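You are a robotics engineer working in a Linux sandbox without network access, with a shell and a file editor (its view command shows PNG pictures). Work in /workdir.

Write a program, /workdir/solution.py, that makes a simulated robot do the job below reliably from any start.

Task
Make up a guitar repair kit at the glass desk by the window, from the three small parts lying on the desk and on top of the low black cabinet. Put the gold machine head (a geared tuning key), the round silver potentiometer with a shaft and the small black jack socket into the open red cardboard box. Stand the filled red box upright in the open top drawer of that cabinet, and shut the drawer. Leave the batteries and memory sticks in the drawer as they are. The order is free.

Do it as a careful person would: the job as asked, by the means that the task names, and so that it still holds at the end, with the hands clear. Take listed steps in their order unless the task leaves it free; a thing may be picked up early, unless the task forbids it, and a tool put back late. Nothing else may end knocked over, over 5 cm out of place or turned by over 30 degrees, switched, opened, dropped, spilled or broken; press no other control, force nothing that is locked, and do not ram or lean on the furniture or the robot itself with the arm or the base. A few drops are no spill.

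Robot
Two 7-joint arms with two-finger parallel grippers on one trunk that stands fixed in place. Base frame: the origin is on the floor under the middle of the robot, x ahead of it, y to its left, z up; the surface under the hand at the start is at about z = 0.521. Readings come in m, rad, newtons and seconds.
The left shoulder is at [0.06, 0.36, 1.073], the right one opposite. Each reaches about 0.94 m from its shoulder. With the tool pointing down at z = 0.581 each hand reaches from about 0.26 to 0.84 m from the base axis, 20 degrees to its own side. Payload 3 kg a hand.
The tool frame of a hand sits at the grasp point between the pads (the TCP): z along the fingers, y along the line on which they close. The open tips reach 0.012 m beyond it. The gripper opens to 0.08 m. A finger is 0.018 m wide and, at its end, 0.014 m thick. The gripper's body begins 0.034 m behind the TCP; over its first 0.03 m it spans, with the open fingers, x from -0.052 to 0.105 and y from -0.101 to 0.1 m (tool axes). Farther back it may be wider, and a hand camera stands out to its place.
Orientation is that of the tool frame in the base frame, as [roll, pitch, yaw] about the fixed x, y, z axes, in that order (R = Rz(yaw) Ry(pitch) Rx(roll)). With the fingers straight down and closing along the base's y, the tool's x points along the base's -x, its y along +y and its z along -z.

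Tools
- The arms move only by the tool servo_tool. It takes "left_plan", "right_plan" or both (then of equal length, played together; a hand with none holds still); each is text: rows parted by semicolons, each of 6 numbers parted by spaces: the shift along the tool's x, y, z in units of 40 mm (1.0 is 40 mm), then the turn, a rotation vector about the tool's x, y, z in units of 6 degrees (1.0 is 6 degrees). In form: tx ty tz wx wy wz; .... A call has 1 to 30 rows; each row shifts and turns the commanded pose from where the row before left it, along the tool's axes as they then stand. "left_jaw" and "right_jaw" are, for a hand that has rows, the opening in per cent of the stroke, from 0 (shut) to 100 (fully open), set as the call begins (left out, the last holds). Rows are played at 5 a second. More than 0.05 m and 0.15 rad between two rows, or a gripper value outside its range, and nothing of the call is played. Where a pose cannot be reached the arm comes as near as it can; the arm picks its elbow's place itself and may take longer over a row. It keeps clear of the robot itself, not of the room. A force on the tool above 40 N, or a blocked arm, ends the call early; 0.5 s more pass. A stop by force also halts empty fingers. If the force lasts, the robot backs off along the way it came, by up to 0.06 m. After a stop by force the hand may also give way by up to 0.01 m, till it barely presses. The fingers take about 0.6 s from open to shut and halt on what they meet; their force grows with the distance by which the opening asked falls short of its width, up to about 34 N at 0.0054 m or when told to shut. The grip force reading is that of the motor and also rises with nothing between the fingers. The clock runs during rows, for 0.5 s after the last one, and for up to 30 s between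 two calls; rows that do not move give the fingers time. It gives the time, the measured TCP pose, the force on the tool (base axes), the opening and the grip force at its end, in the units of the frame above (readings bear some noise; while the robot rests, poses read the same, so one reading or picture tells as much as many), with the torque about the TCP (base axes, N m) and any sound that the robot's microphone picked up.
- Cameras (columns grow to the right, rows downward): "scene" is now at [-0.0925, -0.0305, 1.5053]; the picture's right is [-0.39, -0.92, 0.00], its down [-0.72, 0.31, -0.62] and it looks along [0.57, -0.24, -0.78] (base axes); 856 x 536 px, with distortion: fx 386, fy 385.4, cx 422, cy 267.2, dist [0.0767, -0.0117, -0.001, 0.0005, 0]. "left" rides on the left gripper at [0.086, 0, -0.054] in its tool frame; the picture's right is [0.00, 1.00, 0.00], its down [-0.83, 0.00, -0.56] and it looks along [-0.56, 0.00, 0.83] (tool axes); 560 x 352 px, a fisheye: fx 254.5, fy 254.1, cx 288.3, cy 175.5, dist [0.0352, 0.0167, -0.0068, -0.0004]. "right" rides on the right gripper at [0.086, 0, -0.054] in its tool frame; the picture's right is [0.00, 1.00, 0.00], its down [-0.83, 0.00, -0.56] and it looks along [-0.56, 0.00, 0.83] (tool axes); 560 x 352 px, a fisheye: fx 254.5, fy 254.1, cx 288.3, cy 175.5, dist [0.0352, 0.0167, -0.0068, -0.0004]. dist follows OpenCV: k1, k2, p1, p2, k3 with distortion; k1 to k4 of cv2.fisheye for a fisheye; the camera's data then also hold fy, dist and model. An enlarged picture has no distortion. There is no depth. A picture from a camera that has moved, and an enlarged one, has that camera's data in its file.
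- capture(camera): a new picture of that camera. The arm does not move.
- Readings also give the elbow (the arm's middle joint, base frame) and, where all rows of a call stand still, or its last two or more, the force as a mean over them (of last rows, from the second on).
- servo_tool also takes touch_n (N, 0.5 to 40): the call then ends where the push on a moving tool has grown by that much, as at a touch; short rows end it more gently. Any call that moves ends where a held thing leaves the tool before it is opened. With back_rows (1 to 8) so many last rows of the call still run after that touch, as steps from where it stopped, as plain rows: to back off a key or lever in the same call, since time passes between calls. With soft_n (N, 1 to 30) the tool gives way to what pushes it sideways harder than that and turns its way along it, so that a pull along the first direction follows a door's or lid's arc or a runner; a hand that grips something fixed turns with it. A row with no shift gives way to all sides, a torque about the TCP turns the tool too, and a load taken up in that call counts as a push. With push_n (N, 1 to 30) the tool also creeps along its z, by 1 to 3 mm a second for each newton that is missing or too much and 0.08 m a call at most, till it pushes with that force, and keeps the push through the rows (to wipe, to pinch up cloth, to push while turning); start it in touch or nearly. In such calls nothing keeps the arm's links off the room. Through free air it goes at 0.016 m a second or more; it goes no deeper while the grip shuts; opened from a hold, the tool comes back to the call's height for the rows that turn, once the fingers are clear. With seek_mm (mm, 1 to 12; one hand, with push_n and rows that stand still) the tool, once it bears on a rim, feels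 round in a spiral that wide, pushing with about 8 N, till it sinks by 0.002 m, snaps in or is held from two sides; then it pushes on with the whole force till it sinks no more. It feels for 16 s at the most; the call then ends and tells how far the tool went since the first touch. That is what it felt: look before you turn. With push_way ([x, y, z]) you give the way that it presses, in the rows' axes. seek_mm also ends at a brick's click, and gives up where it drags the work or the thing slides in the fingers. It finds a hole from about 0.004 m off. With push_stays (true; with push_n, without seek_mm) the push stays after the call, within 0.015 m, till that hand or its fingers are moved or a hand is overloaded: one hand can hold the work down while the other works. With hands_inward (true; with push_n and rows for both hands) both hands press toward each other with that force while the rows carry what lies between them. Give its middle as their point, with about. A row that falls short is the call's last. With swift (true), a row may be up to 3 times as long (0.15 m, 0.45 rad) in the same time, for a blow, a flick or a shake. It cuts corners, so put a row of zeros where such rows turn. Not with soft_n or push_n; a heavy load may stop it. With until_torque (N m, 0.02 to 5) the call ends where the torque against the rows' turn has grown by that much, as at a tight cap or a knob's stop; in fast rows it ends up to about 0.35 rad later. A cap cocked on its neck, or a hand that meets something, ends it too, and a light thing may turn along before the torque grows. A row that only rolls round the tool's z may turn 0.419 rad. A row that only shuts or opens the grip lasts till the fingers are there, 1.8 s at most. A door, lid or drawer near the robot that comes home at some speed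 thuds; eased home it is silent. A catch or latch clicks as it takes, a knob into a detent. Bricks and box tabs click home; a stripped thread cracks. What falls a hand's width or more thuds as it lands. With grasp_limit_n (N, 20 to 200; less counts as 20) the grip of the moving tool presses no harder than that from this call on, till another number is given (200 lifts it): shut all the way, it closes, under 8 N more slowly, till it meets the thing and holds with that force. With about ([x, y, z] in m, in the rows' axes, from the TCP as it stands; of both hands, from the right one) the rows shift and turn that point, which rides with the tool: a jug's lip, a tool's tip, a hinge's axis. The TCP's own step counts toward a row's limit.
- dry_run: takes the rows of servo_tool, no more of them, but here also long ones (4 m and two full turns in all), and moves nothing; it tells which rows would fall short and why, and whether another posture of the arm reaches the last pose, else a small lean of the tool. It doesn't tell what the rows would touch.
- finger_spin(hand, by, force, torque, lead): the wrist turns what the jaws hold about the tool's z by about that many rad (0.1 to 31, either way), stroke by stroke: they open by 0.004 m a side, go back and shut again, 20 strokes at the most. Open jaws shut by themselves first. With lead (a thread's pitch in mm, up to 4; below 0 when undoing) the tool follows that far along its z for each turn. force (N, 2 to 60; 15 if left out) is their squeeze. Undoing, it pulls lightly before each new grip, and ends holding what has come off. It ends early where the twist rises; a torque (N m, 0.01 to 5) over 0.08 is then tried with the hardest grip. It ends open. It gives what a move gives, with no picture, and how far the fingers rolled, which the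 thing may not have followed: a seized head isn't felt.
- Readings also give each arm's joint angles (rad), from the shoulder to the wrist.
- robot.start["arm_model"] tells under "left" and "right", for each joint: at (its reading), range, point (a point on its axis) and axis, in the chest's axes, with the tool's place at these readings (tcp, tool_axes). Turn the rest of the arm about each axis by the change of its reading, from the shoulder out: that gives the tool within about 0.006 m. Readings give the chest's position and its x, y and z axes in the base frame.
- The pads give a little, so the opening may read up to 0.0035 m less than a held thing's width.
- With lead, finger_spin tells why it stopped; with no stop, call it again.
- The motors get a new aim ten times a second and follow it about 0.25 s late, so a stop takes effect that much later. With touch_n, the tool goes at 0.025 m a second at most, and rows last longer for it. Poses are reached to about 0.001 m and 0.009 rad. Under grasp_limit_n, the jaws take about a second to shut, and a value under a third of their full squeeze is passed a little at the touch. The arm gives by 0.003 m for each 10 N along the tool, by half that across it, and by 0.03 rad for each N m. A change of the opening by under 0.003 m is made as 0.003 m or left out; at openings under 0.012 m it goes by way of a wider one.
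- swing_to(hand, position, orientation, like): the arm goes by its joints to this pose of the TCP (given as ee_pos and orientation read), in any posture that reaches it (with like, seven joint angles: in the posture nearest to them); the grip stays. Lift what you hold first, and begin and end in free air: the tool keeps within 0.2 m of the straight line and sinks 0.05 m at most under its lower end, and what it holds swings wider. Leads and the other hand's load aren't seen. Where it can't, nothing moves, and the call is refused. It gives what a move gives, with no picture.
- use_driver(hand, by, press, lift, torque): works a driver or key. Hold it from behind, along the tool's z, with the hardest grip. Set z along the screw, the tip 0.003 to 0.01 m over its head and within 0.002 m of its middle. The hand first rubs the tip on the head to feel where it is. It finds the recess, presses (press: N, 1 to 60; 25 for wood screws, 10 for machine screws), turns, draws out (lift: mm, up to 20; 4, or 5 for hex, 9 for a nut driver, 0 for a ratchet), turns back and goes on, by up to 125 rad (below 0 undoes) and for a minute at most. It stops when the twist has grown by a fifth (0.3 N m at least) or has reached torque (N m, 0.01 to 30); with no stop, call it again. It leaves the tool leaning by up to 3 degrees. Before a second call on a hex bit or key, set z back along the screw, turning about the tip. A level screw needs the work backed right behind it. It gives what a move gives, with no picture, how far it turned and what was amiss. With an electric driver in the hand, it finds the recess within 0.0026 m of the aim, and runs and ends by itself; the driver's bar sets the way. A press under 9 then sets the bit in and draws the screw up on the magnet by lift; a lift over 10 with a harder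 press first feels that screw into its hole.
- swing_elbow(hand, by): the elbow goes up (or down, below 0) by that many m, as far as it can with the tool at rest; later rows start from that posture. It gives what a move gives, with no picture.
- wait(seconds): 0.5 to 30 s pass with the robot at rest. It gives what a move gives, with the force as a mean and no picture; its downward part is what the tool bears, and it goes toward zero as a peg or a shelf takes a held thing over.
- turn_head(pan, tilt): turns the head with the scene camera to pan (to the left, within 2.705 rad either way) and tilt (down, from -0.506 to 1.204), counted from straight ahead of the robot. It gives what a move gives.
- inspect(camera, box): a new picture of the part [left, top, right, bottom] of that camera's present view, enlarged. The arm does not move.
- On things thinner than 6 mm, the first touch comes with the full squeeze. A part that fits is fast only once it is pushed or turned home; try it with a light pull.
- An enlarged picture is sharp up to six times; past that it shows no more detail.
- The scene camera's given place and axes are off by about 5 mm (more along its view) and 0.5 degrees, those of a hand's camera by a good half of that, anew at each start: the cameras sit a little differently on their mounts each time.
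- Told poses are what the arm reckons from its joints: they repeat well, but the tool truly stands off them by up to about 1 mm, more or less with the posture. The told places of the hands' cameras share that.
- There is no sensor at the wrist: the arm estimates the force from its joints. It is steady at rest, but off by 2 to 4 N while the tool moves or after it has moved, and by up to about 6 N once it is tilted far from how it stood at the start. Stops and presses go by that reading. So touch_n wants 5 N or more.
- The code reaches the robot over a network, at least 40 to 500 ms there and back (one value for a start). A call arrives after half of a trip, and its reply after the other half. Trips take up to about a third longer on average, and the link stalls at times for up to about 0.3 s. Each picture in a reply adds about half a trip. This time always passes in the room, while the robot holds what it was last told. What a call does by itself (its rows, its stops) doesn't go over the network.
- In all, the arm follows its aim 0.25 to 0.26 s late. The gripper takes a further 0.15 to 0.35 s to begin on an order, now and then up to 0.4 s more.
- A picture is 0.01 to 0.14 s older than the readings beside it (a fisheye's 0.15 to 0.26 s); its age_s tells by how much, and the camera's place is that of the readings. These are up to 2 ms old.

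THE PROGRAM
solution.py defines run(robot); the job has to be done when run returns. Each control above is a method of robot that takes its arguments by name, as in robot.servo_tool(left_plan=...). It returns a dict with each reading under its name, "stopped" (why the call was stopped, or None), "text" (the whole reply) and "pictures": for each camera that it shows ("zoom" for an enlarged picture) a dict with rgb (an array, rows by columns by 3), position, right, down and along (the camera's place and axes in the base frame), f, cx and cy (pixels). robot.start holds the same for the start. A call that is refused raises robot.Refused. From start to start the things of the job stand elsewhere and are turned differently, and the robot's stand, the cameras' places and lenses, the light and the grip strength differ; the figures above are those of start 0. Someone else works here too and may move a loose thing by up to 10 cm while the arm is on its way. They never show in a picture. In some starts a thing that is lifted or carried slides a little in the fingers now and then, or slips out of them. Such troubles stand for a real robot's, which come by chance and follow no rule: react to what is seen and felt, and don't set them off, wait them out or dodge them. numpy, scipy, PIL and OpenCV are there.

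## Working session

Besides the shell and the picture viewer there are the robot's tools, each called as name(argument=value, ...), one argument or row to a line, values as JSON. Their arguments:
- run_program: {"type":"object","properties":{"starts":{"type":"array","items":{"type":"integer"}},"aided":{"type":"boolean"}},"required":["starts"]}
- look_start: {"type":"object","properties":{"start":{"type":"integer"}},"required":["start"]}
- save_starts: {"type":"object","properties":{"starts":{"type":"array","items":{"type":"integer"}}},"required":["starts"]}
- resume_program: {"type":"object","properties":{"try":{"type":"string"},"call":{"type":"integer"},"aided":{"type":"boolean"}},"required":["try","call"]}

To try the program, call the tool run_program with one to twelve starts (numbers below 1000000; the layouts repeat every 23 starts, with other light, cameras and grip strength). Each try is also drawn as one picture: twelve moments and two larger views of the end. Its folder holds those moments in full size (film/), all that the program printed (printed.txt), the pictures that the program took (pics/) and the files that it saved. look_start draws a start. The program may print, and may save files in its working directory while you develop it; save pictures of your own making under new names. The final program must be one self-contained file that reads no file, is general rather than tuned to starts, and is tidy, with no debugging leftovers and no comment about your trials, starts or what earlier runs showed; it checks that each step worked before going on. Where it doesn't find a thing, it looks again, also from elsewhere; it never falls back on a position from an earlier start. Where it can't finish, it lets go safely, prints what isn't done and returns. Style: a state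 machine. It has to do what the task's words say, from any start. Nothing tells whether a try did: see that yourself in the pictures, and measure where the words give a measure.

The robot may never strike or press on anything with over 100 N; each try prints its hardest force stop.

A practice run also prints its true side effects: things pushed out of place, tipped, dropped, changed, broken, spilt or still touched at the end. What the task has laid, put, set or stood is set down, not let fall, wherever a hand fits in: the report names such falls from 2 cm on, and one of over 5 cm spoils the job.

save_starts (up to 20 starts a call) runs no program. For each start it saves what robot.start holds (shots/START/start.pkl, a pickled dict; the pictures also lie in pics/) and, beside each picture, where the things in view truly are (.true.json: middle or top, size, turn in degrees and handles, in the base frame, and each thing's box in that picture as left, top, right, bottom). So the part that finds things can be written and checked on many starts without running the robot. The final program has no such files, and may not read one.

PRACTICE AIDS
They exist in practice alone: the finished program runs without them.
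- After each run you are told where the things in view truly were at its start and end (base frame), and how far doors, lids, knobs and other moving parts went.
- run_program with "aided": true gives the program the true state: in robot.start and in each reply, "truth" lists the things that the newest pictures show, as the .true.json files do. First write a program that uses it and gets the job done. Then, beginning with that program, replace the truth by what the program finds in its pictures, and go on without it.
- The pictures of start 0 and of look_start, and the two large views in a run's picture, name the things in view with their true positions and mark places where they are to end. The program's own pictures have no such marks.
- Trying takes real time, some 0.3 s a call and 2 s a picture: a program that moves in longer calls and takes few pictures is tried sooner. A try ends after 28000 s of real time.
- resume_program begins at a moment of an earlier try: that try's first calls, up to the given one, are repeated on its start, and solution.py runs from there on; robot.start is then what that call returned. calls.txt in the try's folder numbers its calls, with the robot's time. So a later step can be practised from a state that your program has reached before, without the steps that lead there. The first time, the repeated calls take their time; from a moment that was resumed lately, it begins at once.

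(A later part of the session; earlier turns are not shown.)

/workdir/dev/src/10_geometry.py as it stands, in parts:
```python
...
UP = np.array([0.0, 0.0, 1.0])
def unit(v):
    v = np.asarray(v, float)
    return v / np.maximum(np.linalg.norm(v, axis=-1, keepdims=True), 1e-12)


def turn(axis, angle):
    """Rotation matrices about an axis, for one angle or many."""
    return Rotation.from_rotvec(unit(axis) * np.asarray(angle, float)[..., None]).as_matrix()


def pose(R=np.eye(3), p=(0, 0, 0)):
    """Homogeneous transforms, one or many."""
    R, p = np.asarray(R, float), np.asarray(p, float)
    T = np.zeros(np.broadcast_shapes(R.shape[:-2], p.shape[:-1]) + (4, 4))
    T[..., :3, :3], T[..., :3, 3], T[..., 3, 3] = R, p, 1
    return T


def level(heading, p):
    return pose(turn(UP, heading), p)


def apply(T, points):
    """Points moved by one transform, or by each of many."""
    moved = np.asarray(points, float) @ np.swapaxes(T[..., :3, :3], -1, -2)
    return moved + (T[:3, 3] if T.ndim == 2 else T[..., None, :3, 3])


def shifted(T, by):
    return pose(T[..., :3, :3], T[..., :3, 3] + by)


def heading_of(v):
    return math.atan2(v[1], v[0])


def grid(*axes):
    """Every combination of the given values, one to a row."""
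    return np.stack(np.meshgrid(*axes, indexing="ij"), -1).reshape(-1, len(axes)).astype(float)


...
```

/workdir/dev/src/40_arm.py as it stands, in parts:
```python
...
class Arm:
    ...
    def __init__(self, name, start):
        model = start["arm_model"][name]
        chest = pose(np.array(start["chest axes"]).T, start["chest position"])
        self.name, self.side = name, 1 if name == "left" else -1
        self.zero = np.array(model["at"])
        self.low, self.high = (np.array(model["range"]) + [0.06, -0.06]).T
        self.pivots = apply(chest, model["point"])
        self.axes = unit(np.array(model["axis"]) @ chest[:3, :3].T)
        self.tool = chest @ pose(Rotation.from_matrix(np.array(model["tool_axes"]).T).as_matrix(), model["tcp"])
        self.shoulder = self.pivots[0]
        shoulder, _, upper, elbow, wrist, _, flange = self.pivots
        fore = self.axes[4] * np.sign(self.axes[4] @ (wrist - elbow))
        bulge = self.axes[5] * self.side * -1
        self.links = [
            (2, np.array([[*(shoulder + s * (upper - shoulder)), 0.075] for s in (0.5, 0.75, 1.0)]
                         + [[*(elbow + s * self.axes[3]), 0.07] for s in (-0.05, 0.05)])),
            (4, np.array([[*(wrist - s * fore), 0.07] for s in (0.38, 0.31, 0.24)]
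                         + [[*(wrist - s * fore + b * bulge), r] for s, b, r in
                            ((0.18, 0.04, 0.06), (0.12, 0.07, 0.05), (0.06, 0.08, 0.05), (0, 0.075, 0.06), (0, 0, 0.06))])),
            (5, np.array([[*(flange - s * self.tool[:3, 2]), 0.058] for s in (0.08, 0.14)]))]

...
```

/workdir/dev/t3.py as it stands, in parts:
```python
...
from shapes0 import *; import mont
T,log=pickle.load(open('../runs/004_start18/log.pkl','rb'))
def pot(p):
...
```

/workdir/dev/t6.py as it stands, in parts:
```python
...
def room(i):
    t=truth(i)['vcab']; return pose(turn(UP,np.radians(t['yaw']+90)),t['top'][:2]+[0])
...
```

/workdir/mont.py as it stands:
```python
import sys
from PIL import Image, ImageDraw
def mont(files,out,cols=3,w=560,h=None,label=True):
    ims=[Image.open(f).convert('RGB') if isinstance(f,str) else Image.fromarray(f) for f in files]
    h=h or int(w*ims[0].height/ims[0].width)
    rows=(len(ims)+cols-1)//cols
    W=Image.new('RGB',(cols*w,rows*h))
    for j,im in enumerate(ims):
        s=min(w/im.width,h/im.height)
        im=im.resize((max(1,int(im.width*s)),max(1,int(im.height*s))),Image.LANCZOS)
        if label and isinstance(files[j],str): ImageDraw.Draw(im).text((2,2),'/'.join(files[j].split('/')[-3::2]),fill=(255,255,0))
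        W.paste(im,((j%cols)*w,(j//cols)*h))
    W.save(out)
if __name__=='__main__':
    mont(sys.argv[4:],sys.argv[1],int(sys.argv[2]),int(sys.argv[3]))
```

View /tmp/m.png

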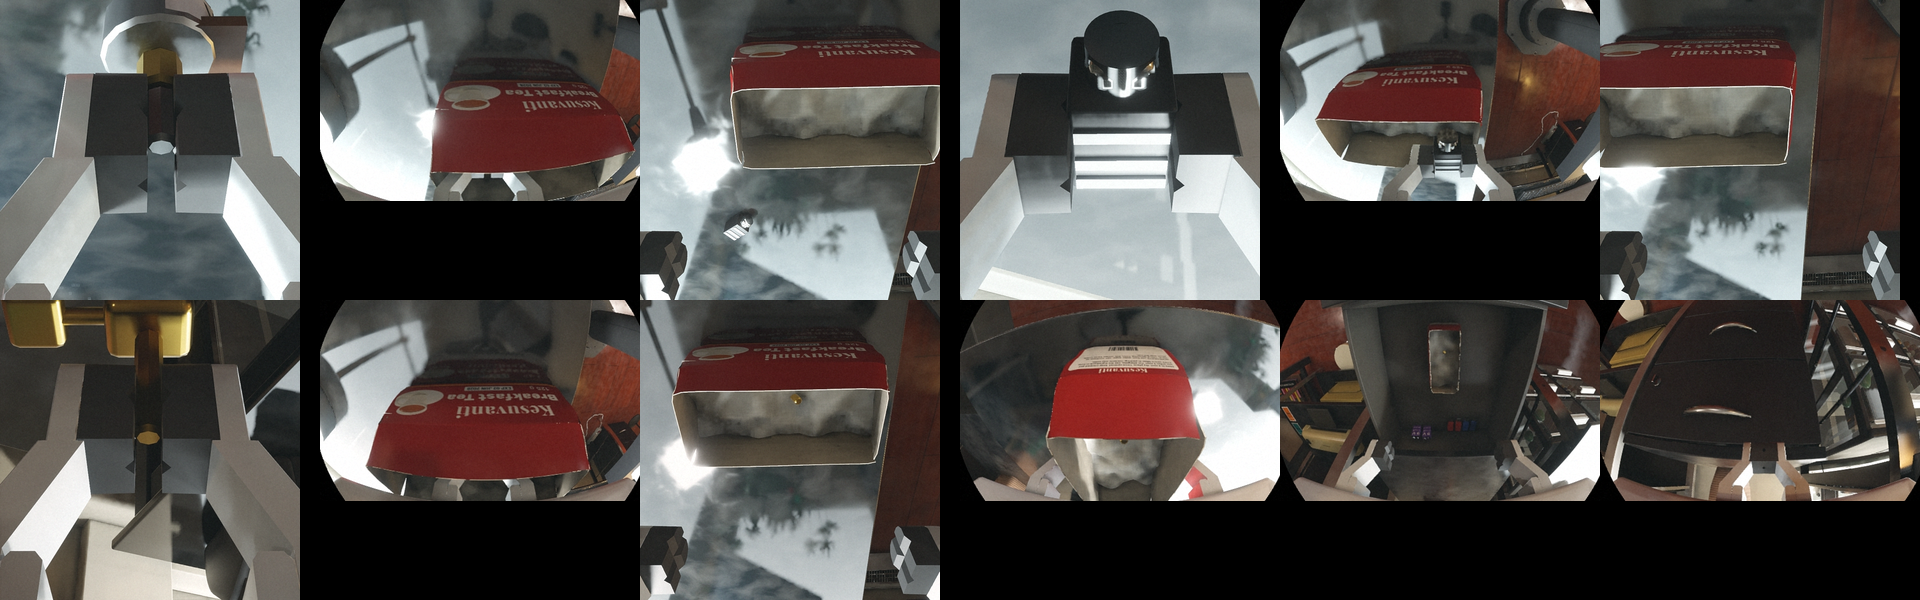

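```bash
cd /workdir/dev; cat > src/20_pictures.py <<'E'
# ---------------------------------------------------------------- pictures

def sample(image, uv):
    """Image values at pixel positions; zero outside."""
    flat = np.clip(uv, -9, 9999).astype(np.float32).reshape(-1, uv.shape[-2], 2)
    return cv2.remap(image, flat, None, cv2.INTER_LINEAR).reshape(uv.shape[:-1] + image.shape[2:])


def smooth(image, sigma):
    return cv2.GaussianBlur(image, (0, 0), sigma) if sigma > 0.3 else image


def redness(rgb):
    r, g, b = np.moveaxis(rgb, -1, 0)
    return np.clip(((r - np.maximum(g, b)) / (r + 15) - 0.25) / 0.15, 0, 1) * (g - b < 0.3 * (r - b))


def goldness(rgb):
    r, g, b = np.moveaxis(rgb, -1, 0)
    return np.clip(((g - b) / (r + 15) - 0.14) / 0.12, 0, 1) * (r > g)


class Image:
    """Edge measurements on anything that has `rgb`, `valid`, `eye` and `project`."""

    @cached_property
    def tensor(self):
        """Doubled edge direction (two layers) and edge power of each pixel."""
        soft = smooth(255 * (np.float32(self.rgb) / 255) ** 0.7, 1.0)
        gx, gy = cv2.Sobel(soft, -1, 1, 0, scale=0.125), cv2.Sobel(soft, -1, 0, 1, scale=0.125)
        xx, yy, xy = (gx * gx).mean(2), (gy * gy).mean(2), (gx * gy).mean(2)
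        return np.dstack([xx - yy, 2 * xy, xx + yy]) * self.valid[..., None]

    @cached_property
    def grain(self):
        return float(np.median(self.tensor[..., 2][self.valid])) if self.valid.any() else 1.0

    @cached_property
    def edges(self):
        """Edge directions, of unit strength on every clear edge whatever its contrast."""
        peak = cv2.dilate(np.ascontiguousarray(self.tensor[..., 2]), np.ones((5, 5), np.uint8))
        return self.tensor[..., :2] / (peak + 0.5 + 4 * self.grain)[..., None]

    def strokes(self, points, along):
        """Pixels of edge points, and the doubled directions that `edges` should show there."""
        uv = self.project(points)
        d = unit(self.project(points + 1e-4 * along) - uv)
        return uv, np.stack([d[..., 1] ** 2 - d[..., 0] ** 2, -2 * d[..., 0] * d[..., 1]], -1)

    def support(self, poses, points, along, blur):
        """How well the picture shows each edge point, for each of many poses."""
        uv, wanted = self.strokes(apply(poses, points), along @ np.swapaxes(poses[..., :3, :3], -1, -2))
        return (sample(smooth(self.edges, blur), uv) * wanted).sum(-1)


class View(Image):
    """A picture with its camera's model."""

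    def __init__(self, picture):
        self.rgb = picture["rgb"]
        self.eye = np.array(picture["position"], float)
        self.axes = np.array([picture[k] for k in ("right", "down", "along")], float)
        self.focal = np.array([picture["f"], picture.get("fy", picture["f"])], float)
        self.middle = np.array([picture["cx"], picture["cy"]], float)
        self.model, self.dist = picture.get("model"), picture.get("dist")
        self.size = np.array(self.rgb.shape[1::-1])
        self.valid = np.ones(self.rgb.shape[:2], bool)

    def project(self, points):
        p, k = (np.asarray(points, float) - self.eye) @ self.axes.T, self.dist
        if self.model == "fisheye":
            r = np.maximum(np.hypot(p[..., :1], p[..., 1:2]), 1e-9)
            t = np.minimum(np.arctan2(r, p[..., 2:]), 1.6)
            xy = p[..., :2] / r * t * np.polyval([k[3], k[2], k[1], k[0], 1], t * t)
        else:
            xy = p[..., :2] / np.maximum(p[..., 2:], 1e-3)
            if self.model:
                s = np.minimum((xy * xy).sum(-1, keepdims=True), 3.0)
                skew = np.array([k[3], k[2]])
                xy = xy * (np.polyval([k[4], k[1], k[0], 1], s) + 2 * (xy @ skew)[..., None]) + s * skew
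        return xy * self.focal + self.middle

    def shows(self, points, border=3):
        uv = self.project(points)
        return ((uv > border) & (uv < self.size - 1 - border)).all(-1)

    def mask(self, balls):
        """Mark what lies behind these balls as not seen."""
        free = np.uint8(self.valid)
        for *centre, radius in balls:
            ray = centre - self.eye
            if np.linalg.norm(ray) > 1.2 * radius and ray @ self.axes[2] > 0:
                ring = turn(ray, np.arange(12) * np.pi / 6) @ unit(np.cross(ray, self.axes[0] + 0.01))
                outline = np.clip(self.project(centre + ring * radius), -9999, 9999)
                cv2.fillConvexPoly(free, cv2.convexHull(np.int32(outline)), 0)
        self.valid = free > 0
        return self


class Plan(Image):
    """A square of a picture, redrawn as it falls on the level plane through `centre`."""

    def __init__(self, view, centre, radius, cell):
        self.eye, self.centre, self.cell = view.eye, np.array(centre, float), cell
        self.half = n = round(radius / cell)
        self.points = self.centre + cell * np.dstack(np.meshgrid(np.arange(-n, n + 1), np.arange(-n, n + 1), [0]))
        uv = view.project(self.points)
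        shrink = min(np.linalg.norm(uv[n, n + 1] - uv[n, n]), np.linalg.norm(uv[n + 1, n] - uv[n, n]))
        self.rgb = sample(smooth(np.float32(view.rgb), min(0.4 * shrink, 6)), uv)
        self.valid = cv2.erode(sample(np.float32(view.valid), uv), np.ones((7, 7), np.uint8)) > 0.99

    def project(self, points):
        ray = points - self.eye
        hit = self.eye[:2] + ray[..., :2] * (self.centre[2] - self.eye[2]) / np.minimum(ray[..., 2:], -1e-3)
        return (hit - self.centre[:2]) / self.cell + self.half

    def peaks(self, score, apart, least):
        """Places of the local maxima of a map, the strongest first."""
        top = (score == ndimage.maximum_filter(score, round(apart / self.cell))) & (score > least)
        return self.points[top][np.argsort(-score[top])]

    def clutter(self):
        """How much sharp detail of all directions lies in a small part's area round each pixel."""
        sharp = self.tensor / (self.tensor[..., 2:] + 6 + 12 * self.grain)
        near = smooth(sharp, 0.008 / self.cell)
        return near[..., 2] - np.hypot(near[..., 0], near[..., 1])


def nudged(T, moves):
    """T shifted along x and y and turned about the vertical, by each row of `moves`."""
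    return level(moves[:, 2], T[:3, 3] + moves * [1, 1, 0]) @ pose(T[:3, :3])


def moves_within(*spans, steps=7):
    return grid(*(np.linspace(-s, s, steps) for s in spans))


E
cat > src/30_things.py <<'E'
# ---------------------------------------------------------------- the things of the job

def block(x0, x1, y0, y1, z0, z1):
    """Corners of a block, given in mm."""
    return grid([x0, x1], [y0, y1], [z0, z1]) / 1000


def rod(a, b, radius):
    """Corners of a round rod from a to b, given in mm."""
    a, b = np.array(a, float), np.array(b, float)
    ring = turn(b - a, np.arange(16) * np.pi / 8) @ [radius, 0, 0]
    return np.r_[a + ring, b + ring] / 1000


class Shape:
    """A rigid thing made of convex solids, as it looks and as it lies."""

    def __init__(self, name, solids, lines=(), paint=None, spacing=0.001):
        self.name, self.paint, self.spacing = name, paint, spacing
        self.corners = np.vstack(solids)
        self.radius = float(np.linalg.norm(np.ptp(self.corners, axis=0))) / 2
        hulls = [ConvexHull(corners) for corners in solids]
        self.planes = [np.unique(hull.equations.round(6), axis=0) for hull in hulls]
        self.middle = np.average([c.mean(0) for c in solids], 0, [hull.volume for hull in hulls])
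        edges = [(np.array(a) / 1000, np.array(b) / 1000, UP, UP, True) for a, b in lines]
        skin = []
        for hull in hulls:
            for i, (triangle, normal) in enumerate(zip(hull.points[hull.simplices], hull.equations[:, :3])):
                n = math.ceil(np.linalg.norm(np.ptp(triangle, axis=0)) / spacing)
                mix = np.array([[a, b, n - a - b] for a in range(n + 1) for b in range(n + 1 - a)]) / n
                skin.append(np.c_[mix @ triangle, np.tile(normal, (len(mix), 1))])
                for k, j in enumerate(hull.neighbors[i]):
                    other = hull.equations[j, :3]
                    if i < j and normal @ other < 0.995:
                        edges.append((*np.delete(triangle, k, 0), normal, other, normal @ other < 0.6))
        rows = []
        for a, b, left, right, sharp in edges:
            n = max(1, round(np.linalg.norm(b - a) / spacing))
            rows += [np.r_[a + (b - a) * (i + 0.5) / n, unit(b - a), left, right, sharp] for i in range(n)]
        rows, skin = self.outside(np.array(rows)), self.outside(np.vstack(skin))
        self.points, self.along, self.left, self.right, sharp = np.split(rows, [3, 6, 9, 12], axis=1)
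        self.sharp = sharp[:, 0] > 0
        cells = np.c_[skin[:, :3] / (2 * spacing), skin[:, 3:] * 3].round()
        self.skin, self.normals = np.split(skin[np.unique(cells, axis=0, return_index=True)[1]], 2, axis=1)
        self.rests = self.resting_poses()

    def outside(self, rows):
        for planes in self.planes:
            rows = rows[(rows[:, :3] @ planes[:, :3].T + planes[:, 3]).max(1) > -3e-4]
        return rows

    def resting_poses(self):
        """The ways in which it can lie on a level surface, standing upright first."""
        planes = np.unique(ConvexHull(self.corners).equations.round(6), axis=0)
        heights = -(planes[:, :3] @ self.middle + planes[:, 3])
        downs = [-UP]
        for down, height in sorted(zip(planes[:, :3], heights), key=lambda face: face[1]):
            foot = self.middle + height * down
            if (planes[:, :3] @ foot + planes[:, 3]).max() < 2e-4 and max(down @ d for d in downs) < 0.9:
                downs.append(down)
        rests = [Rotation.align_vectors([-UP], [down])[0].as_matrix() for down in downs]
        return [pose(R, [*-(R @ self.middle)[:2], -(self.corners @ R[2]).min()]) for R in rests]

    def unhidden(self, points, eye):
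        """Which of its own points the thing leaves in sight."""
        seen = np.ones(len(points), bool)
        for planes in self.planes if len(self.planes) > 1 else ():
            rate = (eye - points) @ planes[:, :3].T + 1e-12
            cross = -(points @ planes[:, :3].T + planes[:, 3] + 3e-4) / rate
            seen &= np.where(rate < 0, cross, 0).max(1) >= np.where(rate > 0, cross, 1).min(1)
        return seen

    def outline(self, T, eye):
        """Points and directions, in its own frame, of the edges that show at pose T."""
        eye = (eye - T[:3, 3]) @ T[:3, :3]
        sight = eye - self.points
        left, right = (sight * self.left).sum(1) > 0, (sight * self.right).sum(1) > 0
        seen = np.flatnonzero((left != right) | (left & self.sharp))
        seen = seen[self.unhidden(self.points[seen], eye)]
        return self.points[seen], self.along[seen]

    def likeness(self, image, T):
        """How well an image shows it at pose T, by its edges and its colour."""
        points, along = self.outline(T, image.eye)
        valid = np.float32(image.valid)
        seen = sample(valid, image.project(apply(T, points))).mean()
        score = image.support(T, points, along, 0.8).mean() / max(seen, 0.6)
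        eye = (image.eye - T[:3, 3]) @ T[:3, :3]
        skin = self.skin[(unit(eye - self.skin) * self.normals).sum(1) > 0.15]
        uv = image.project(apply(T, skin))
        colours = sample(np.float32(image.rgb), uv)[sample(valid, uv) > 0.5]
        return float(score * self.paint(colours)) if len(colours) > 10 else 0.0

    def polish(self, image, T, span):
        """The best level shift and turn of pose T."""
        for scale, blur in ((1, 2.0), (0.5, 1.2), (0.2, 0.8)):
            poses = nudged(T, scale * moves_within(span, span, span / self.radius * 1.3))
            T = poses[image.support(poses, *self.outline(T, image.eye), blur).mean(1).argmax()]
        return T

    def match(self, view, spot, span, rests):
        """The likeliest pose within `span` of a spot on a surface, with its score."""
        top = self.corners[:, 2].max()
        centre = spot + UP * (top if self is BOX else 0.01)
        slope = np.linalg.norm((view.eye - centre)[:2]) / max(view.eye[2] - centre[2], 0.03)
        radius = span + self.radius * (1.2 + min(slope, 2.5))
        rough = Plan(view, centre, radius, 0.8 * self.spacing)
        edges, n = smooth(rough.edges, 1.5), round(span / rough.cell)
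        shifts = np.lib.stride_tricks.sliding_window_view(np.pad(edges, ((n, n), (n, n), (0, 0))),
                                                          (2 * n + 1, 2 * n + 1), (0, 1))[..., ::2, ::2]
        guesses = []
        for rest in rests:
            for T in level(np.arange(0, np.pi if self is BOX and rest is self.rests[0] else 2 * np.pi, 0.13), spot) @ rest:
                points, along = self.outline(T, view.eye)
                uv, wanted = rough.strokes(apply(T, points), along @ T[:3, :3].T)
                u, v = np.clip(uv.round().astype(int), 0, 2 * rough.half).T
                scores = np.tensordot(np.float32(wanted), shifts[v, u], 2) / len(u)
                row, column = np.unravel_index(scores.argmax(), scores.shape)
                guesses.append((scores[row, column], shifted(T, rough.cell * np.array([2 * column - n, 2 * row - n, 0]))))
        fine = Plan(view, centre, radius, 0.45 * self.spacing)
        guesses.sort(key=lambda guess: -guess[0])
        poses = [self.polish(fine, T, 3 * self.spacing) for _, T in guesses[:4 + len(rests)]]
        return max(((self.likeness(fine, T), T) for T in poses), key=lambda found: found[0])


def is_red(colours):
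    return min(1.0, 0.4 + 3 * redness(colours).mean())


def is_gold(colours):
    return min(1.0, 0.3 + 1.75 * goldness(colours).mean())


def is_plain(colours):
    return min(1.0, 1.4 - goldness(colours).mean() - redness(colours).mean())


BOX_HEIGHT = 0.078
BOX = Shape("red box", [np.r_[block(-69.5, 69.5, -32, 32, 0, 46), block(-63.5, 63.5, -27, 27, 77, 78)]],
            paint=is_red, spacing=0.003)
MACHINE_HEAD = Shape("machine head", [block(-8.6, 8.6, 3, 21, 0, 11), rod([0, 11.8, 5], [0, 11.8, 35.3], 2.9),
                                      rod([0, -12, 6], [0, 6, 6], 1.5), block(-8.3, 8.3, -20.5, -8.5, 4, 8.5)],
                     paint=is_gold)
POTENTIOMETER = Shape("potentiometer", [rod([0, 2.5, 0], [0, 2.5, 11.3], 11.6), block(-9.1, 9.1, -14.7, -4, 8.2, 10.5),
                                        rod([0, 2.5, 10], [0, 2.5, 18], 4.5), rod([0, 2.5, 11], [0, 2.5, 29.7], 3)],
                      paint=is_plain)
JACK_SOCKET = Shape("jack socket", [block(-9, 9, -7.8, 16, 0, 15.3), rod([0, -16.2, 7.5], [0, 0, 7.5], 6.3)],
                    [([-7.8, y + side, 16.1], [7.8, y + side, 16.1]) for y in (12.8, 6.6, -1.5) for side in (-1.6, 1.6)],
                    paint=is_plain)
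PARTS = (JACK_SOCKET, POTENTIOMETER, MACHINE_HEAD)


E
cat > src/00_head.py <<'E'
"""Make up a guitar repair kit: three small parts into the red box, the box into the drawer, the drawer shut.

The furniture, the box and the parts are found by matching edge models of them to the pictures. Grips and
ways are planned with the arms' own model and kept clear of the room. A state machine runs the job, checks
every step, and looks again whenever something has moved, slipped or was not found.
"""
import math
from functools import cached_property

import cv2
import numpy as np
from scipy import ndimage
from scipy.spatial import ConvexHull
from scipy.spatial.transform import Rotation

E
cat > lib.py <<'E'
import glob, sys, pickle, time, json, os
sys.path.insert(0,'/workdir')
import mont
for _f in sorted(glob.glob('/workdir/dev/src/*.py')): exec(compile(open(_f).read(),_f,'exec'))
NAMES={'spare machine head':MACHINE_HEAD,'tea box':BOX,'two hundred fifty k potentiometer':POTENTIOMETER,'jack socket':JACK_SOCKET}
def true_pose(t): return level(np.radians(t['yaw']),t['centre'][:2]+[t['foot_top_z'][0]])
def overlay(view,shape,T,radius=None,size=200,color=(0,255,0)):
    radius=radius or shape.radius*1.6
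    c=apply(T,shape.middle); p=Plan(view,c,radius,2*radius/size); im=np.uint8(255*(np.clip(p.rgb,0,255)/255)**.7).copy()
    for u in p.project(apply(T,shape.outline(T,view.eye)[0])): cv2.circle(im,(int(round(u[0])),int(round(u[1]))),0,color,-1)
    return im
E
cat > t11.py <<'E'
from lib import *
T,log=pickle.load(open('../runs/004_start18/log.pkl','rb'))
for s in (BOX,)+PARTS: print(s.name,len(s.points),len(s.skin),len(s.rests),s.middle.round(4),[(-r[2,:3]).round(1).tolist() for r in s.rests])
for l in log[11:]:
    n=l[0].replace(' full','')
    if l[1]!='zoom' and n!='tea box': continue
    v=View(l[2]); M=true_pose(T[n]); s=NAMES[n]; t=time.time()
    sc,P=s.match(v,M[:3,3]+[.008,-.006,0],.06 if s is BOX else .015,s.rests[:1]); E=np.linalg.inv(M)@P; t=time.time()-t
    print(s.name[:4],l[1],round(sc,2),((P-M)[:2,3]*1000).round(1),round(np.degrees(heading_of(E[:,0]))),round(t,2),[round(o.match(v,M[:3,3],.015,o.rests)[0],2) for o in PARTS if s is not BOX])
E
python3 t11.py
```

```text
red box 492 1560 6 [0.     0.     0.0503] [[-0.0, -0.0, -1.0], [0.0, -0.0, 1.0], [-0.0, -1.0, 0.2], [0.0, 1.0, 0.2], [-1.0, -0.0, 0.2], [1.0, -0.0, 0.2]]
jack socket 500 833 6 [0.     0.0013 0.0076] [[-0.0, -0.0, -1.0], [0.0, -0.0, 1.0], [-1.0, -0.0, -0.0], [1.0, -0.0, -0.0], [0.0, 1.0, -0.0], [-0.0, -1.0, -0.0]]
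potentiometer 766 1131 17 [-0.      0.0016  0.0078] [[-0.0, -0.0, -1.0], [-1.0, -0.1, -0.0], [1.0, -0.1, -0.0], [-0.8, 0.6, -0.0], [0.8, 0.6, -0.0], [-0.9, 0.2, 0.4], [0.9, 0.2, 0.4], [-0.2, 1.0, -0.0], [-0.5, 0.8, 0.4], [0.5, 0.8, 0.4], [-0.0, -0.8, -0.6], [-0.7, -0.5, -0.6], [0.7, -0.5, -0.6], [-0.0, -0.8, 0.6], [-0.4, -0.6, 0.6], [0.4, -0.6, 0.6], [0.0, -0.0, 1.0]]
machine head 908 1149 6 [0.     0.007  0.0078] [[-0.0, -0.0, -1.0], [-1.0, -0.0, -0.0], [1.0, -0.0, -0.0], [0.0, 1.0, -0.0], [-0.0, -0.7, 0.7], [-0.0, -1.0, -0.0]]
pote zoom 0.47 [0.6 1.7] 0 0.32 [0.27, 0.47, 0.07]
pote zoom 0.38 [3.3 1.7] 0 0.31 [0.4, 0.38, 0.08]
pote zoom 0.34 [-1.4  4. ] 0 0.3 [0.2, 0.34, 0.13]
pote zoom 0.38 [ 1.6 -2.6] 0 0.3 [0.26, 0.38, 0.11]
pote zoom 0.45 [-0.8  1.7] 1 0.27 [0.38, 0.45, 0.06]
pote zoom 0.42 [-0.2 -0.5] 0 0.28 [0.27, 0.42, 0.09]
pote zoom 0.48 [0.8 1.6] 0 0.28 [0.28, 0.48, 0.07]
jack zoom 0.39 [1.6 0.8] 0 0.29 [0.39, 0.28, 0.05]
jack zoom 0.41 [4.7 1. ] 0 0.29 [0.41, 0.2, 0.05]
jack zoom 0.37 [-1.  4.] 0 0.28 [0.37, 0.27, 0.05]
jack zoom 0.38 [ 1.4 -3.6] 0 0.28 [0.38, 0.2, 0.06]
jack zoom 0.42 [-0.8  0.8] 0 0.24 [0.42, 0.22, 0.07]
jack zoom 0.41 [-0.7 -1.6] 0 0.29 [0.41, 0.26, 0.06]
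jack zoom 0.38 [0.7 0.8] 0 0.32 [0.38, 0.31, 0.06]
red  left 0.42 [0.5 1.8] -179 0.23 []
red  zoom 0.44 [1.4 1.8] 1 0.27 []
red  left 0.41 [4.4 2.4] -179 0.24 []
red  zoom 0.41 [5. 3.] 2 0.23 []
red  left 0.33 [-2.8  9.9] 1 0.23 []
red  zoom 0.32 [-2.8 11.1] -179 0.22 []
red  left 0.41 [ 0.8 -3.9] -179 0.23 []
red  zoom 0.41 [ 1.4 -4.8] -179 0.23 []
red  left 0.19 [-6.4  1.5] 1 0.19 []
red  zoom 0.2 [-5.5  1.8] 1 0.2 []
red  left 0.47 [-0.1 -0.6] -179 0.22 []
red  zoom 0.47 [-0.7 -0.6] -179 0.26 []
red  left 0.42 [0.8 1.2] -179 0.27 []
red  zoom 0.43 [1.7 1.8] -179 0.28 []
mach zoom 0.28 [0.1 0.1] 0 0.35 [0.31, 0.19, 0.28]
mach zoom 0.3 [-1.2  0.3] -1 0.34 [0.22, 0.17, 0.3]
mach zoom 0.26 [-1.3  0.7] -1 0.34 [0.29, 0.22, 0.27]
mach zoom 0.29 [-0.1  2. ] -1 0.35 [0.28, 0.19, 0.29]
mach zoom 0.34 [1.1 0.8] -1 0.33 [0.25, 0.22, 0.34]
mach zoom 0.27 [-1.4  2.2] 1 0.31 [0.24, 0.22, 0.27]
mach zoom 0.27 [0.3 0.1] 0 0.33 [0.31, 0.18, 0.27]
```

```bash
cd /workdir; ls . dev dev/src runs; cat dev/src/00_head.py dev/src/10_geometry.py dev/src/20_pictures.py
```

```text
.:
dev
mont.py
pics
reach.py
runs
shots
solution.py
start0
summ.py

dev:
base.py
exp1.py
exp2.py
exp3.py
helper.py
lib.py
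room0.py
shapes0.py
src
t1.py
t10.py
t11.py
t2.py
t3.py
t4.py
t5.py
t6.py
t7.py
t8.py
t9.py

dev/src:
00_head.py
10_geometry.py
20_pictures.py
30_things.py
40_arm.py

runs:
003_start0
004_start18
005_start1
006_start18
"""Make up a guitar repair kit: three small parts into the red box, the box into the drawer, the drawer shut.

The furniture, the box and the parts are found by matching edge models of them to the pictures. Grips and
ways are planned with the arms' own model and kept clear of the room. A state machine runs the job, checks
every step, and looks again whenever something has moved, slipped or was not found.
"""
import math
from functools import cached_property

import cv2
import numpy as np
from scipy import ndimage
from scipy.spatial import ConvexHull
from scipy.spatial.transform import Rotation

# ---------------------------------------------------------------- geometry

UP = np.array([0.0, 0.0, 1.0])


def unit(v):
    v = np.asarray(v, float)
    return v / np.maximum(np.linalg.norm(v, axis=-1, keepdims=True), 1e-12)


def turn(axis, angle):
    """Rotation matrices about an axis, for one angle or many."""
    return Rotation.from_rotvec(unit(axis) * np.asarray(angle, float)[..., None]).as_matrix()


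def pose(R=np.eye(3), p=(0, 0, 0)):
    """Homogeneous transforms, one or many."""
    R, p = np.asarray(R, float), np.asarray(p, float)
    T = np.zeros(np.broadcast_shapes(R.shape[:-2], p.shape[:-1]) + (4, 4))
    T[..., :3, :3], T[..., :3, 3], T[..., 3, 3] = R, p, 1
    return T


def level(heading, p):
    return pose(turn(UP, heading), p)


def apply(T, points):
    """Points moved by one transform, or by each of many."""
    moved = np.asarray(points, float) @ np.swapaxes(T[..., :3, :3], -1, -2)
    return moved + (T[:3, 3] if T.ndim == 2 else T[..., None, :3, 3])


def shifted(T, by):
    return pose(T[..., :3, :3], T[..., :3, 3] + by)


def heading_of(v):
    return math.atan2(v[1], v[0])


def grid(*axes):
    """Every combination of the given values, one to a row."""
    return np.stack(np.meshgrid(*axes, indexing="ij"), -1).reshape(-1, len(axes)).astype(float)


def tool_axes(heading, tilt=0.0):
    """Fingers down and the camera looking toward `heading`; `tilt` leans the fingers that way."""
    return turn(UP, heading) @ turn([0, -1, 0], tilt) @ np.diag([-1.0, 1.0, -1.0])


def between(A, B, step, angle=0.12):
    """Poses along the straight way from A (left out) to B."""
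    spin = Rotation.from_matrix(A[:3, :3].T @ B[:3, :3]).as_rotvec()
    shift = B[:3, 3] - A[:3, 3]
    n = math.ceil(max(np.linalg.norm(shift) / step, np.linalg.norm(spin) / angle, 1))
    s = np.arange(1, n + 1)[:, None] / n
    return pose(A[:3, :3] @ Rotation.from_rotvec(s * spin).as_matrix(), A[:3, 3] + s * shift)


def gap(A, B):
    return float(np.linalg.norm(A[:3, 3] - B[:3, 3]))


def slab(x0, x1, y0, y1, z0, z1, frame=np.eye(4), radius=0.0):
    """An obstacle: a box in `frame`, grown all round by `radius`."""
    low, high = np.array([x0, y0, z0]), np.array([x1, y1, z1])
    return frame @ pose(p=(low + high) / 2), (high - low) / 2, radius


def capsule(a, b, radius, frame=np.eye(4)):
    a, b = apply(frame, [a, b])
    length = np.linalg.norm(b - a)
    R = Rotation.align_vectors([b - a], [UP])[0].as_matrix() if length > 1e-6 else np.eye(3)
    return slab(0, 0, 0, 0, 0, length, pose(R, a), radius)


def clearance(balls, obstacles):
    """Least distance from each set of balls (x, y, z, radius) to the obstacles."""
    least = np.full(balls.shape[:-2], np.inf)
    for frame, half, radius in obstacles:
        out = np.abs((balls[..., :3] - frame[:3, 3]) @ frame[:3, :3]) - half
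        depth = np.minimum(np.maximum(np.maximum(out[..., 0], out[..., 1]), out[..., 2]), 0)
        out = np.maximum(out, 0)
        distance = np.sqrt(np.einsum("...i,...i", out, out)) + depth - radius - balls[..., 3]
        least = np.minimum(least, distance.min(-1))
    return least


def carried(T, balls):
    centres = apply(T, balls[:, :3])
    return np.concatenate([centres, np.broadcast_to(balls[:, 3:], centres.shape[:-1] + (1,))], -1)


# ---------------------------------------------------------------- pictures

def sample(image, uv):
    """Image values at pixel positions; zero outside."""
    flat = np.clip(uv, -9, 9999).astype(np.float32).reshape(-1, uv.shape[-2], 2)
    return cv2.remap(image, flat, None, cv2.INTER_LINEAR).reshape(uv.shape[:-1] + image.shape[2:])


def smooth(image, sigma):
    return cv2.GaussianBlur(image, (0, 0), sigma) if sigma > 0.3 else image


def redness(rgb):
    r, g, b = np.moveaxis(rgb, -1, 0)
    return np.clip(((r - np.maximum(g, b)) / (r + 15) - 0.25) / 0.15, 0, 1) * (g - b < 0.3 * (r - b))


def goldness(rgb):
    r, g, b = np.moveaxis(rgb, -1, 0)
    return np.clip(((g - b) / (r + 15) - 0.14) / 0.12, 0, 1) * (r > g)


class Image:
    """Edge measurements on anything that has `rgb`, `valid`, `eye` and `project`."""

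    @cached_property
    def tensor(self):
        """Doubled edge direction (two layers) and edge power of each pixel."""
        soft = smooth(255 * (np.float32(self.rgb) / 255) ** 0.7, 1.0)
        gx, gy = cv2.Sobel(soft, -1, 1, 0, scale=0.125), cv2.Sobel(soft, -1, 0, 1, scale=0.125)
        xx, yy, xy = (gx * gx).mean(2), (gy * gy).mean(2), (gx * gy).mean(2)
        return np.dstack([xx - yy, 2 * xy, xx + yy]) * self.valid[..., None]

    @cached_property
    def grain(self):
        return float(np.median(self.tensor[..., 2][self.valid])) if self.valid.any() else 1.0

    @cached_property
    def edges(self):
        """Edge directions, of unit strength on every clear edge whatever its contrast."""
        peak = cv2.dilate(np.ascontiguousarray(self.tensor[..., 2]), np.ones((5, 5), np.uint8))
        return self.tensor[..., :2] / (peak + 0.5 + 4 * self.grain)[..., None]

    def strokes(self, points, along):
        """Pixels of edge points, and the doubled directions that `edges` should show there."""
        uv = self.project(points)
        d = unit(self.project(points + 1e-4 * along) - uv)
        return uv, np.stack([d[..., 1] ** 2 - d[..., 0] ** 2, -2 * d[..., 0] * d[..., 1]], -1)

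    def support(self, poses, points, along, blur):
        """How well the picture shows each edge point, for each of many poses."""
        uv, wanted = self.strokes(apply(poses, points), along @ np.swapaxes(poses[..., :3, :3], -1, -2))
        return (sample(smooth(self.edges, blur), uv) * wanted).sum(-1)


class View(Image):
    """A picture with its camera's model."""

    def __init__(self, picture):
        self.rgb = picture["rgb"]
        self.eye = np.array(picture["position"], float)
        self.axes = np.array([picture[k] for k in ("right", "down", "along")], float)
        self.focal = np.array([picture["f"], picture.get("fy", picture["f"])], float)
        self.middle = np.array([picture["cx"], picture["cy"]], float)
        self.model, self.dist = picture.get("model"), picture.get("dist")
        self.size = np.array(self.rgb.shape[1::-1])
        self.valid = np.ones(self.rgb.shape[:2], bool)

    def project(self, points):
        p, k = (np.asarray(points, float) - self.eye) @ self.axes.T, self.dist
        if self.model == "fisheye":
            r = np.maximum(np.hypot(p[..., :1], p[..., 1:2]), 1e-9)
            t = np.minimum(np.arctan2(r, p[..., 2:]), 1.6)
            xy = p[..., :2] / r * t * np.polyval([k[3], k[2], k[1], k[0], 1], t * t)
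        else:
            xy = p[..., :2] / np.maximum(p[..., 2:], 1e-3)
            if self.model:
                s = np.minimum((xy * xy).sum(-1, keepdims=True), 3.0)
                skew = np.array([k[3], k[2]])
                xy = xy * (np.polyval([k[4], k[1], k[0], 1], s) + 2 * (xy @ skew)[..., None]) + s * skew
        return xy * self.focal + self.middle

    def shows(self, points, border=3):
        uv = self.project(points)
        return ((uv > border) & (uv < self.size - 1 - border)).all(-1)

    def mask(self, balls):
        """Mark what lies behind these balls as not seen."""
        free = np.uint8(self.valid)
        for *centre, radius in balls:
            ray = centre - self.eye
            if np.linalg.norm(ray) > 1.2 * radius and ray @ self.axes[2] > 0:
                ring = turn(ray, np.arange(12) * np.pi / 6) @ unit(np.cross(ray, self.axes[0] + 0.01))
                outline = np.clip(self.project(centre + ring * radius), -9999, 9999)
                cv2.fillConvexPoly(free, cv2.convexHull(np.int32(outline)), 0)
        self.valid = free > 0
        return self


class Plan(Image):
    """A square of a picture, redrawn as it falls on the level plane through `centre`."""

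    def __init__(self, view, centre, radius, cell):
        self.eye, self.centre, self.cell = view.eye, np.array(centre, float), cell
        self.half = n = round(radius / cell)
        self.points = self.centre + cell * np.dstack(np.meshgrid(np.arange(-n, n + 1), np.arange(-n, n + 1), [0]))
        uv = view.project(self.points)
        shrink = min(np.linalg.norm(uv[n, n + 1] - uv[n, n]), np.linalg.norm(uv[n + 1, n] - uv[n, n]))
        self.rgb = sample(smooth(np.float32(view.rgb), min(0.4 * shrink, 6)), uv)
        self.valid = cv2.erode(sample(np.float32(view.valid), uv), np.ones((7, 7), np.uint8)) > 0.99

    def project(self, points):
        ray = points - self.eye
        hit = self.eye[:2] + ray[..., :2] * (self.centre[2] - self.eye[2]) / np.minimum(ray[..., 2:], -1e-3)
        return (hit - self.centre[:2]) / self.cell + self.half

    def peaks(self, score, apart, least):
        """Places of the local maxima of a map, the strongest first."""
        top = (score == ndimage.maximum_filter(score, round(apart / self.cell))) & (score > least)
        return self.points[top][np.argsort(-score[top])]

    def clutter(self):
        """How much sharp detail of all directions lies in a small part's area round each pixel."""
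        sharp = self.tensor / (self.tensor[..., 2:] + 6 + 12 * self.grain)
        near = smooth(sharp, 0.008 / self.cell)
        return near[..., 2] - np.hypot(near[..., 0], near[..., 1])


def nudged(T, moves):
    """T shifted along x and y and turned about the vertical, by each row of `moves`."""
    return level(moves[:, 2], T[:3, 3] + moves * [1, 1, 0]) @ pose(T[:3, :3])


def moves_within(*spans, steps=7):
    return grid(*(np.linspace(-s, s, steps) for s in spans))
```

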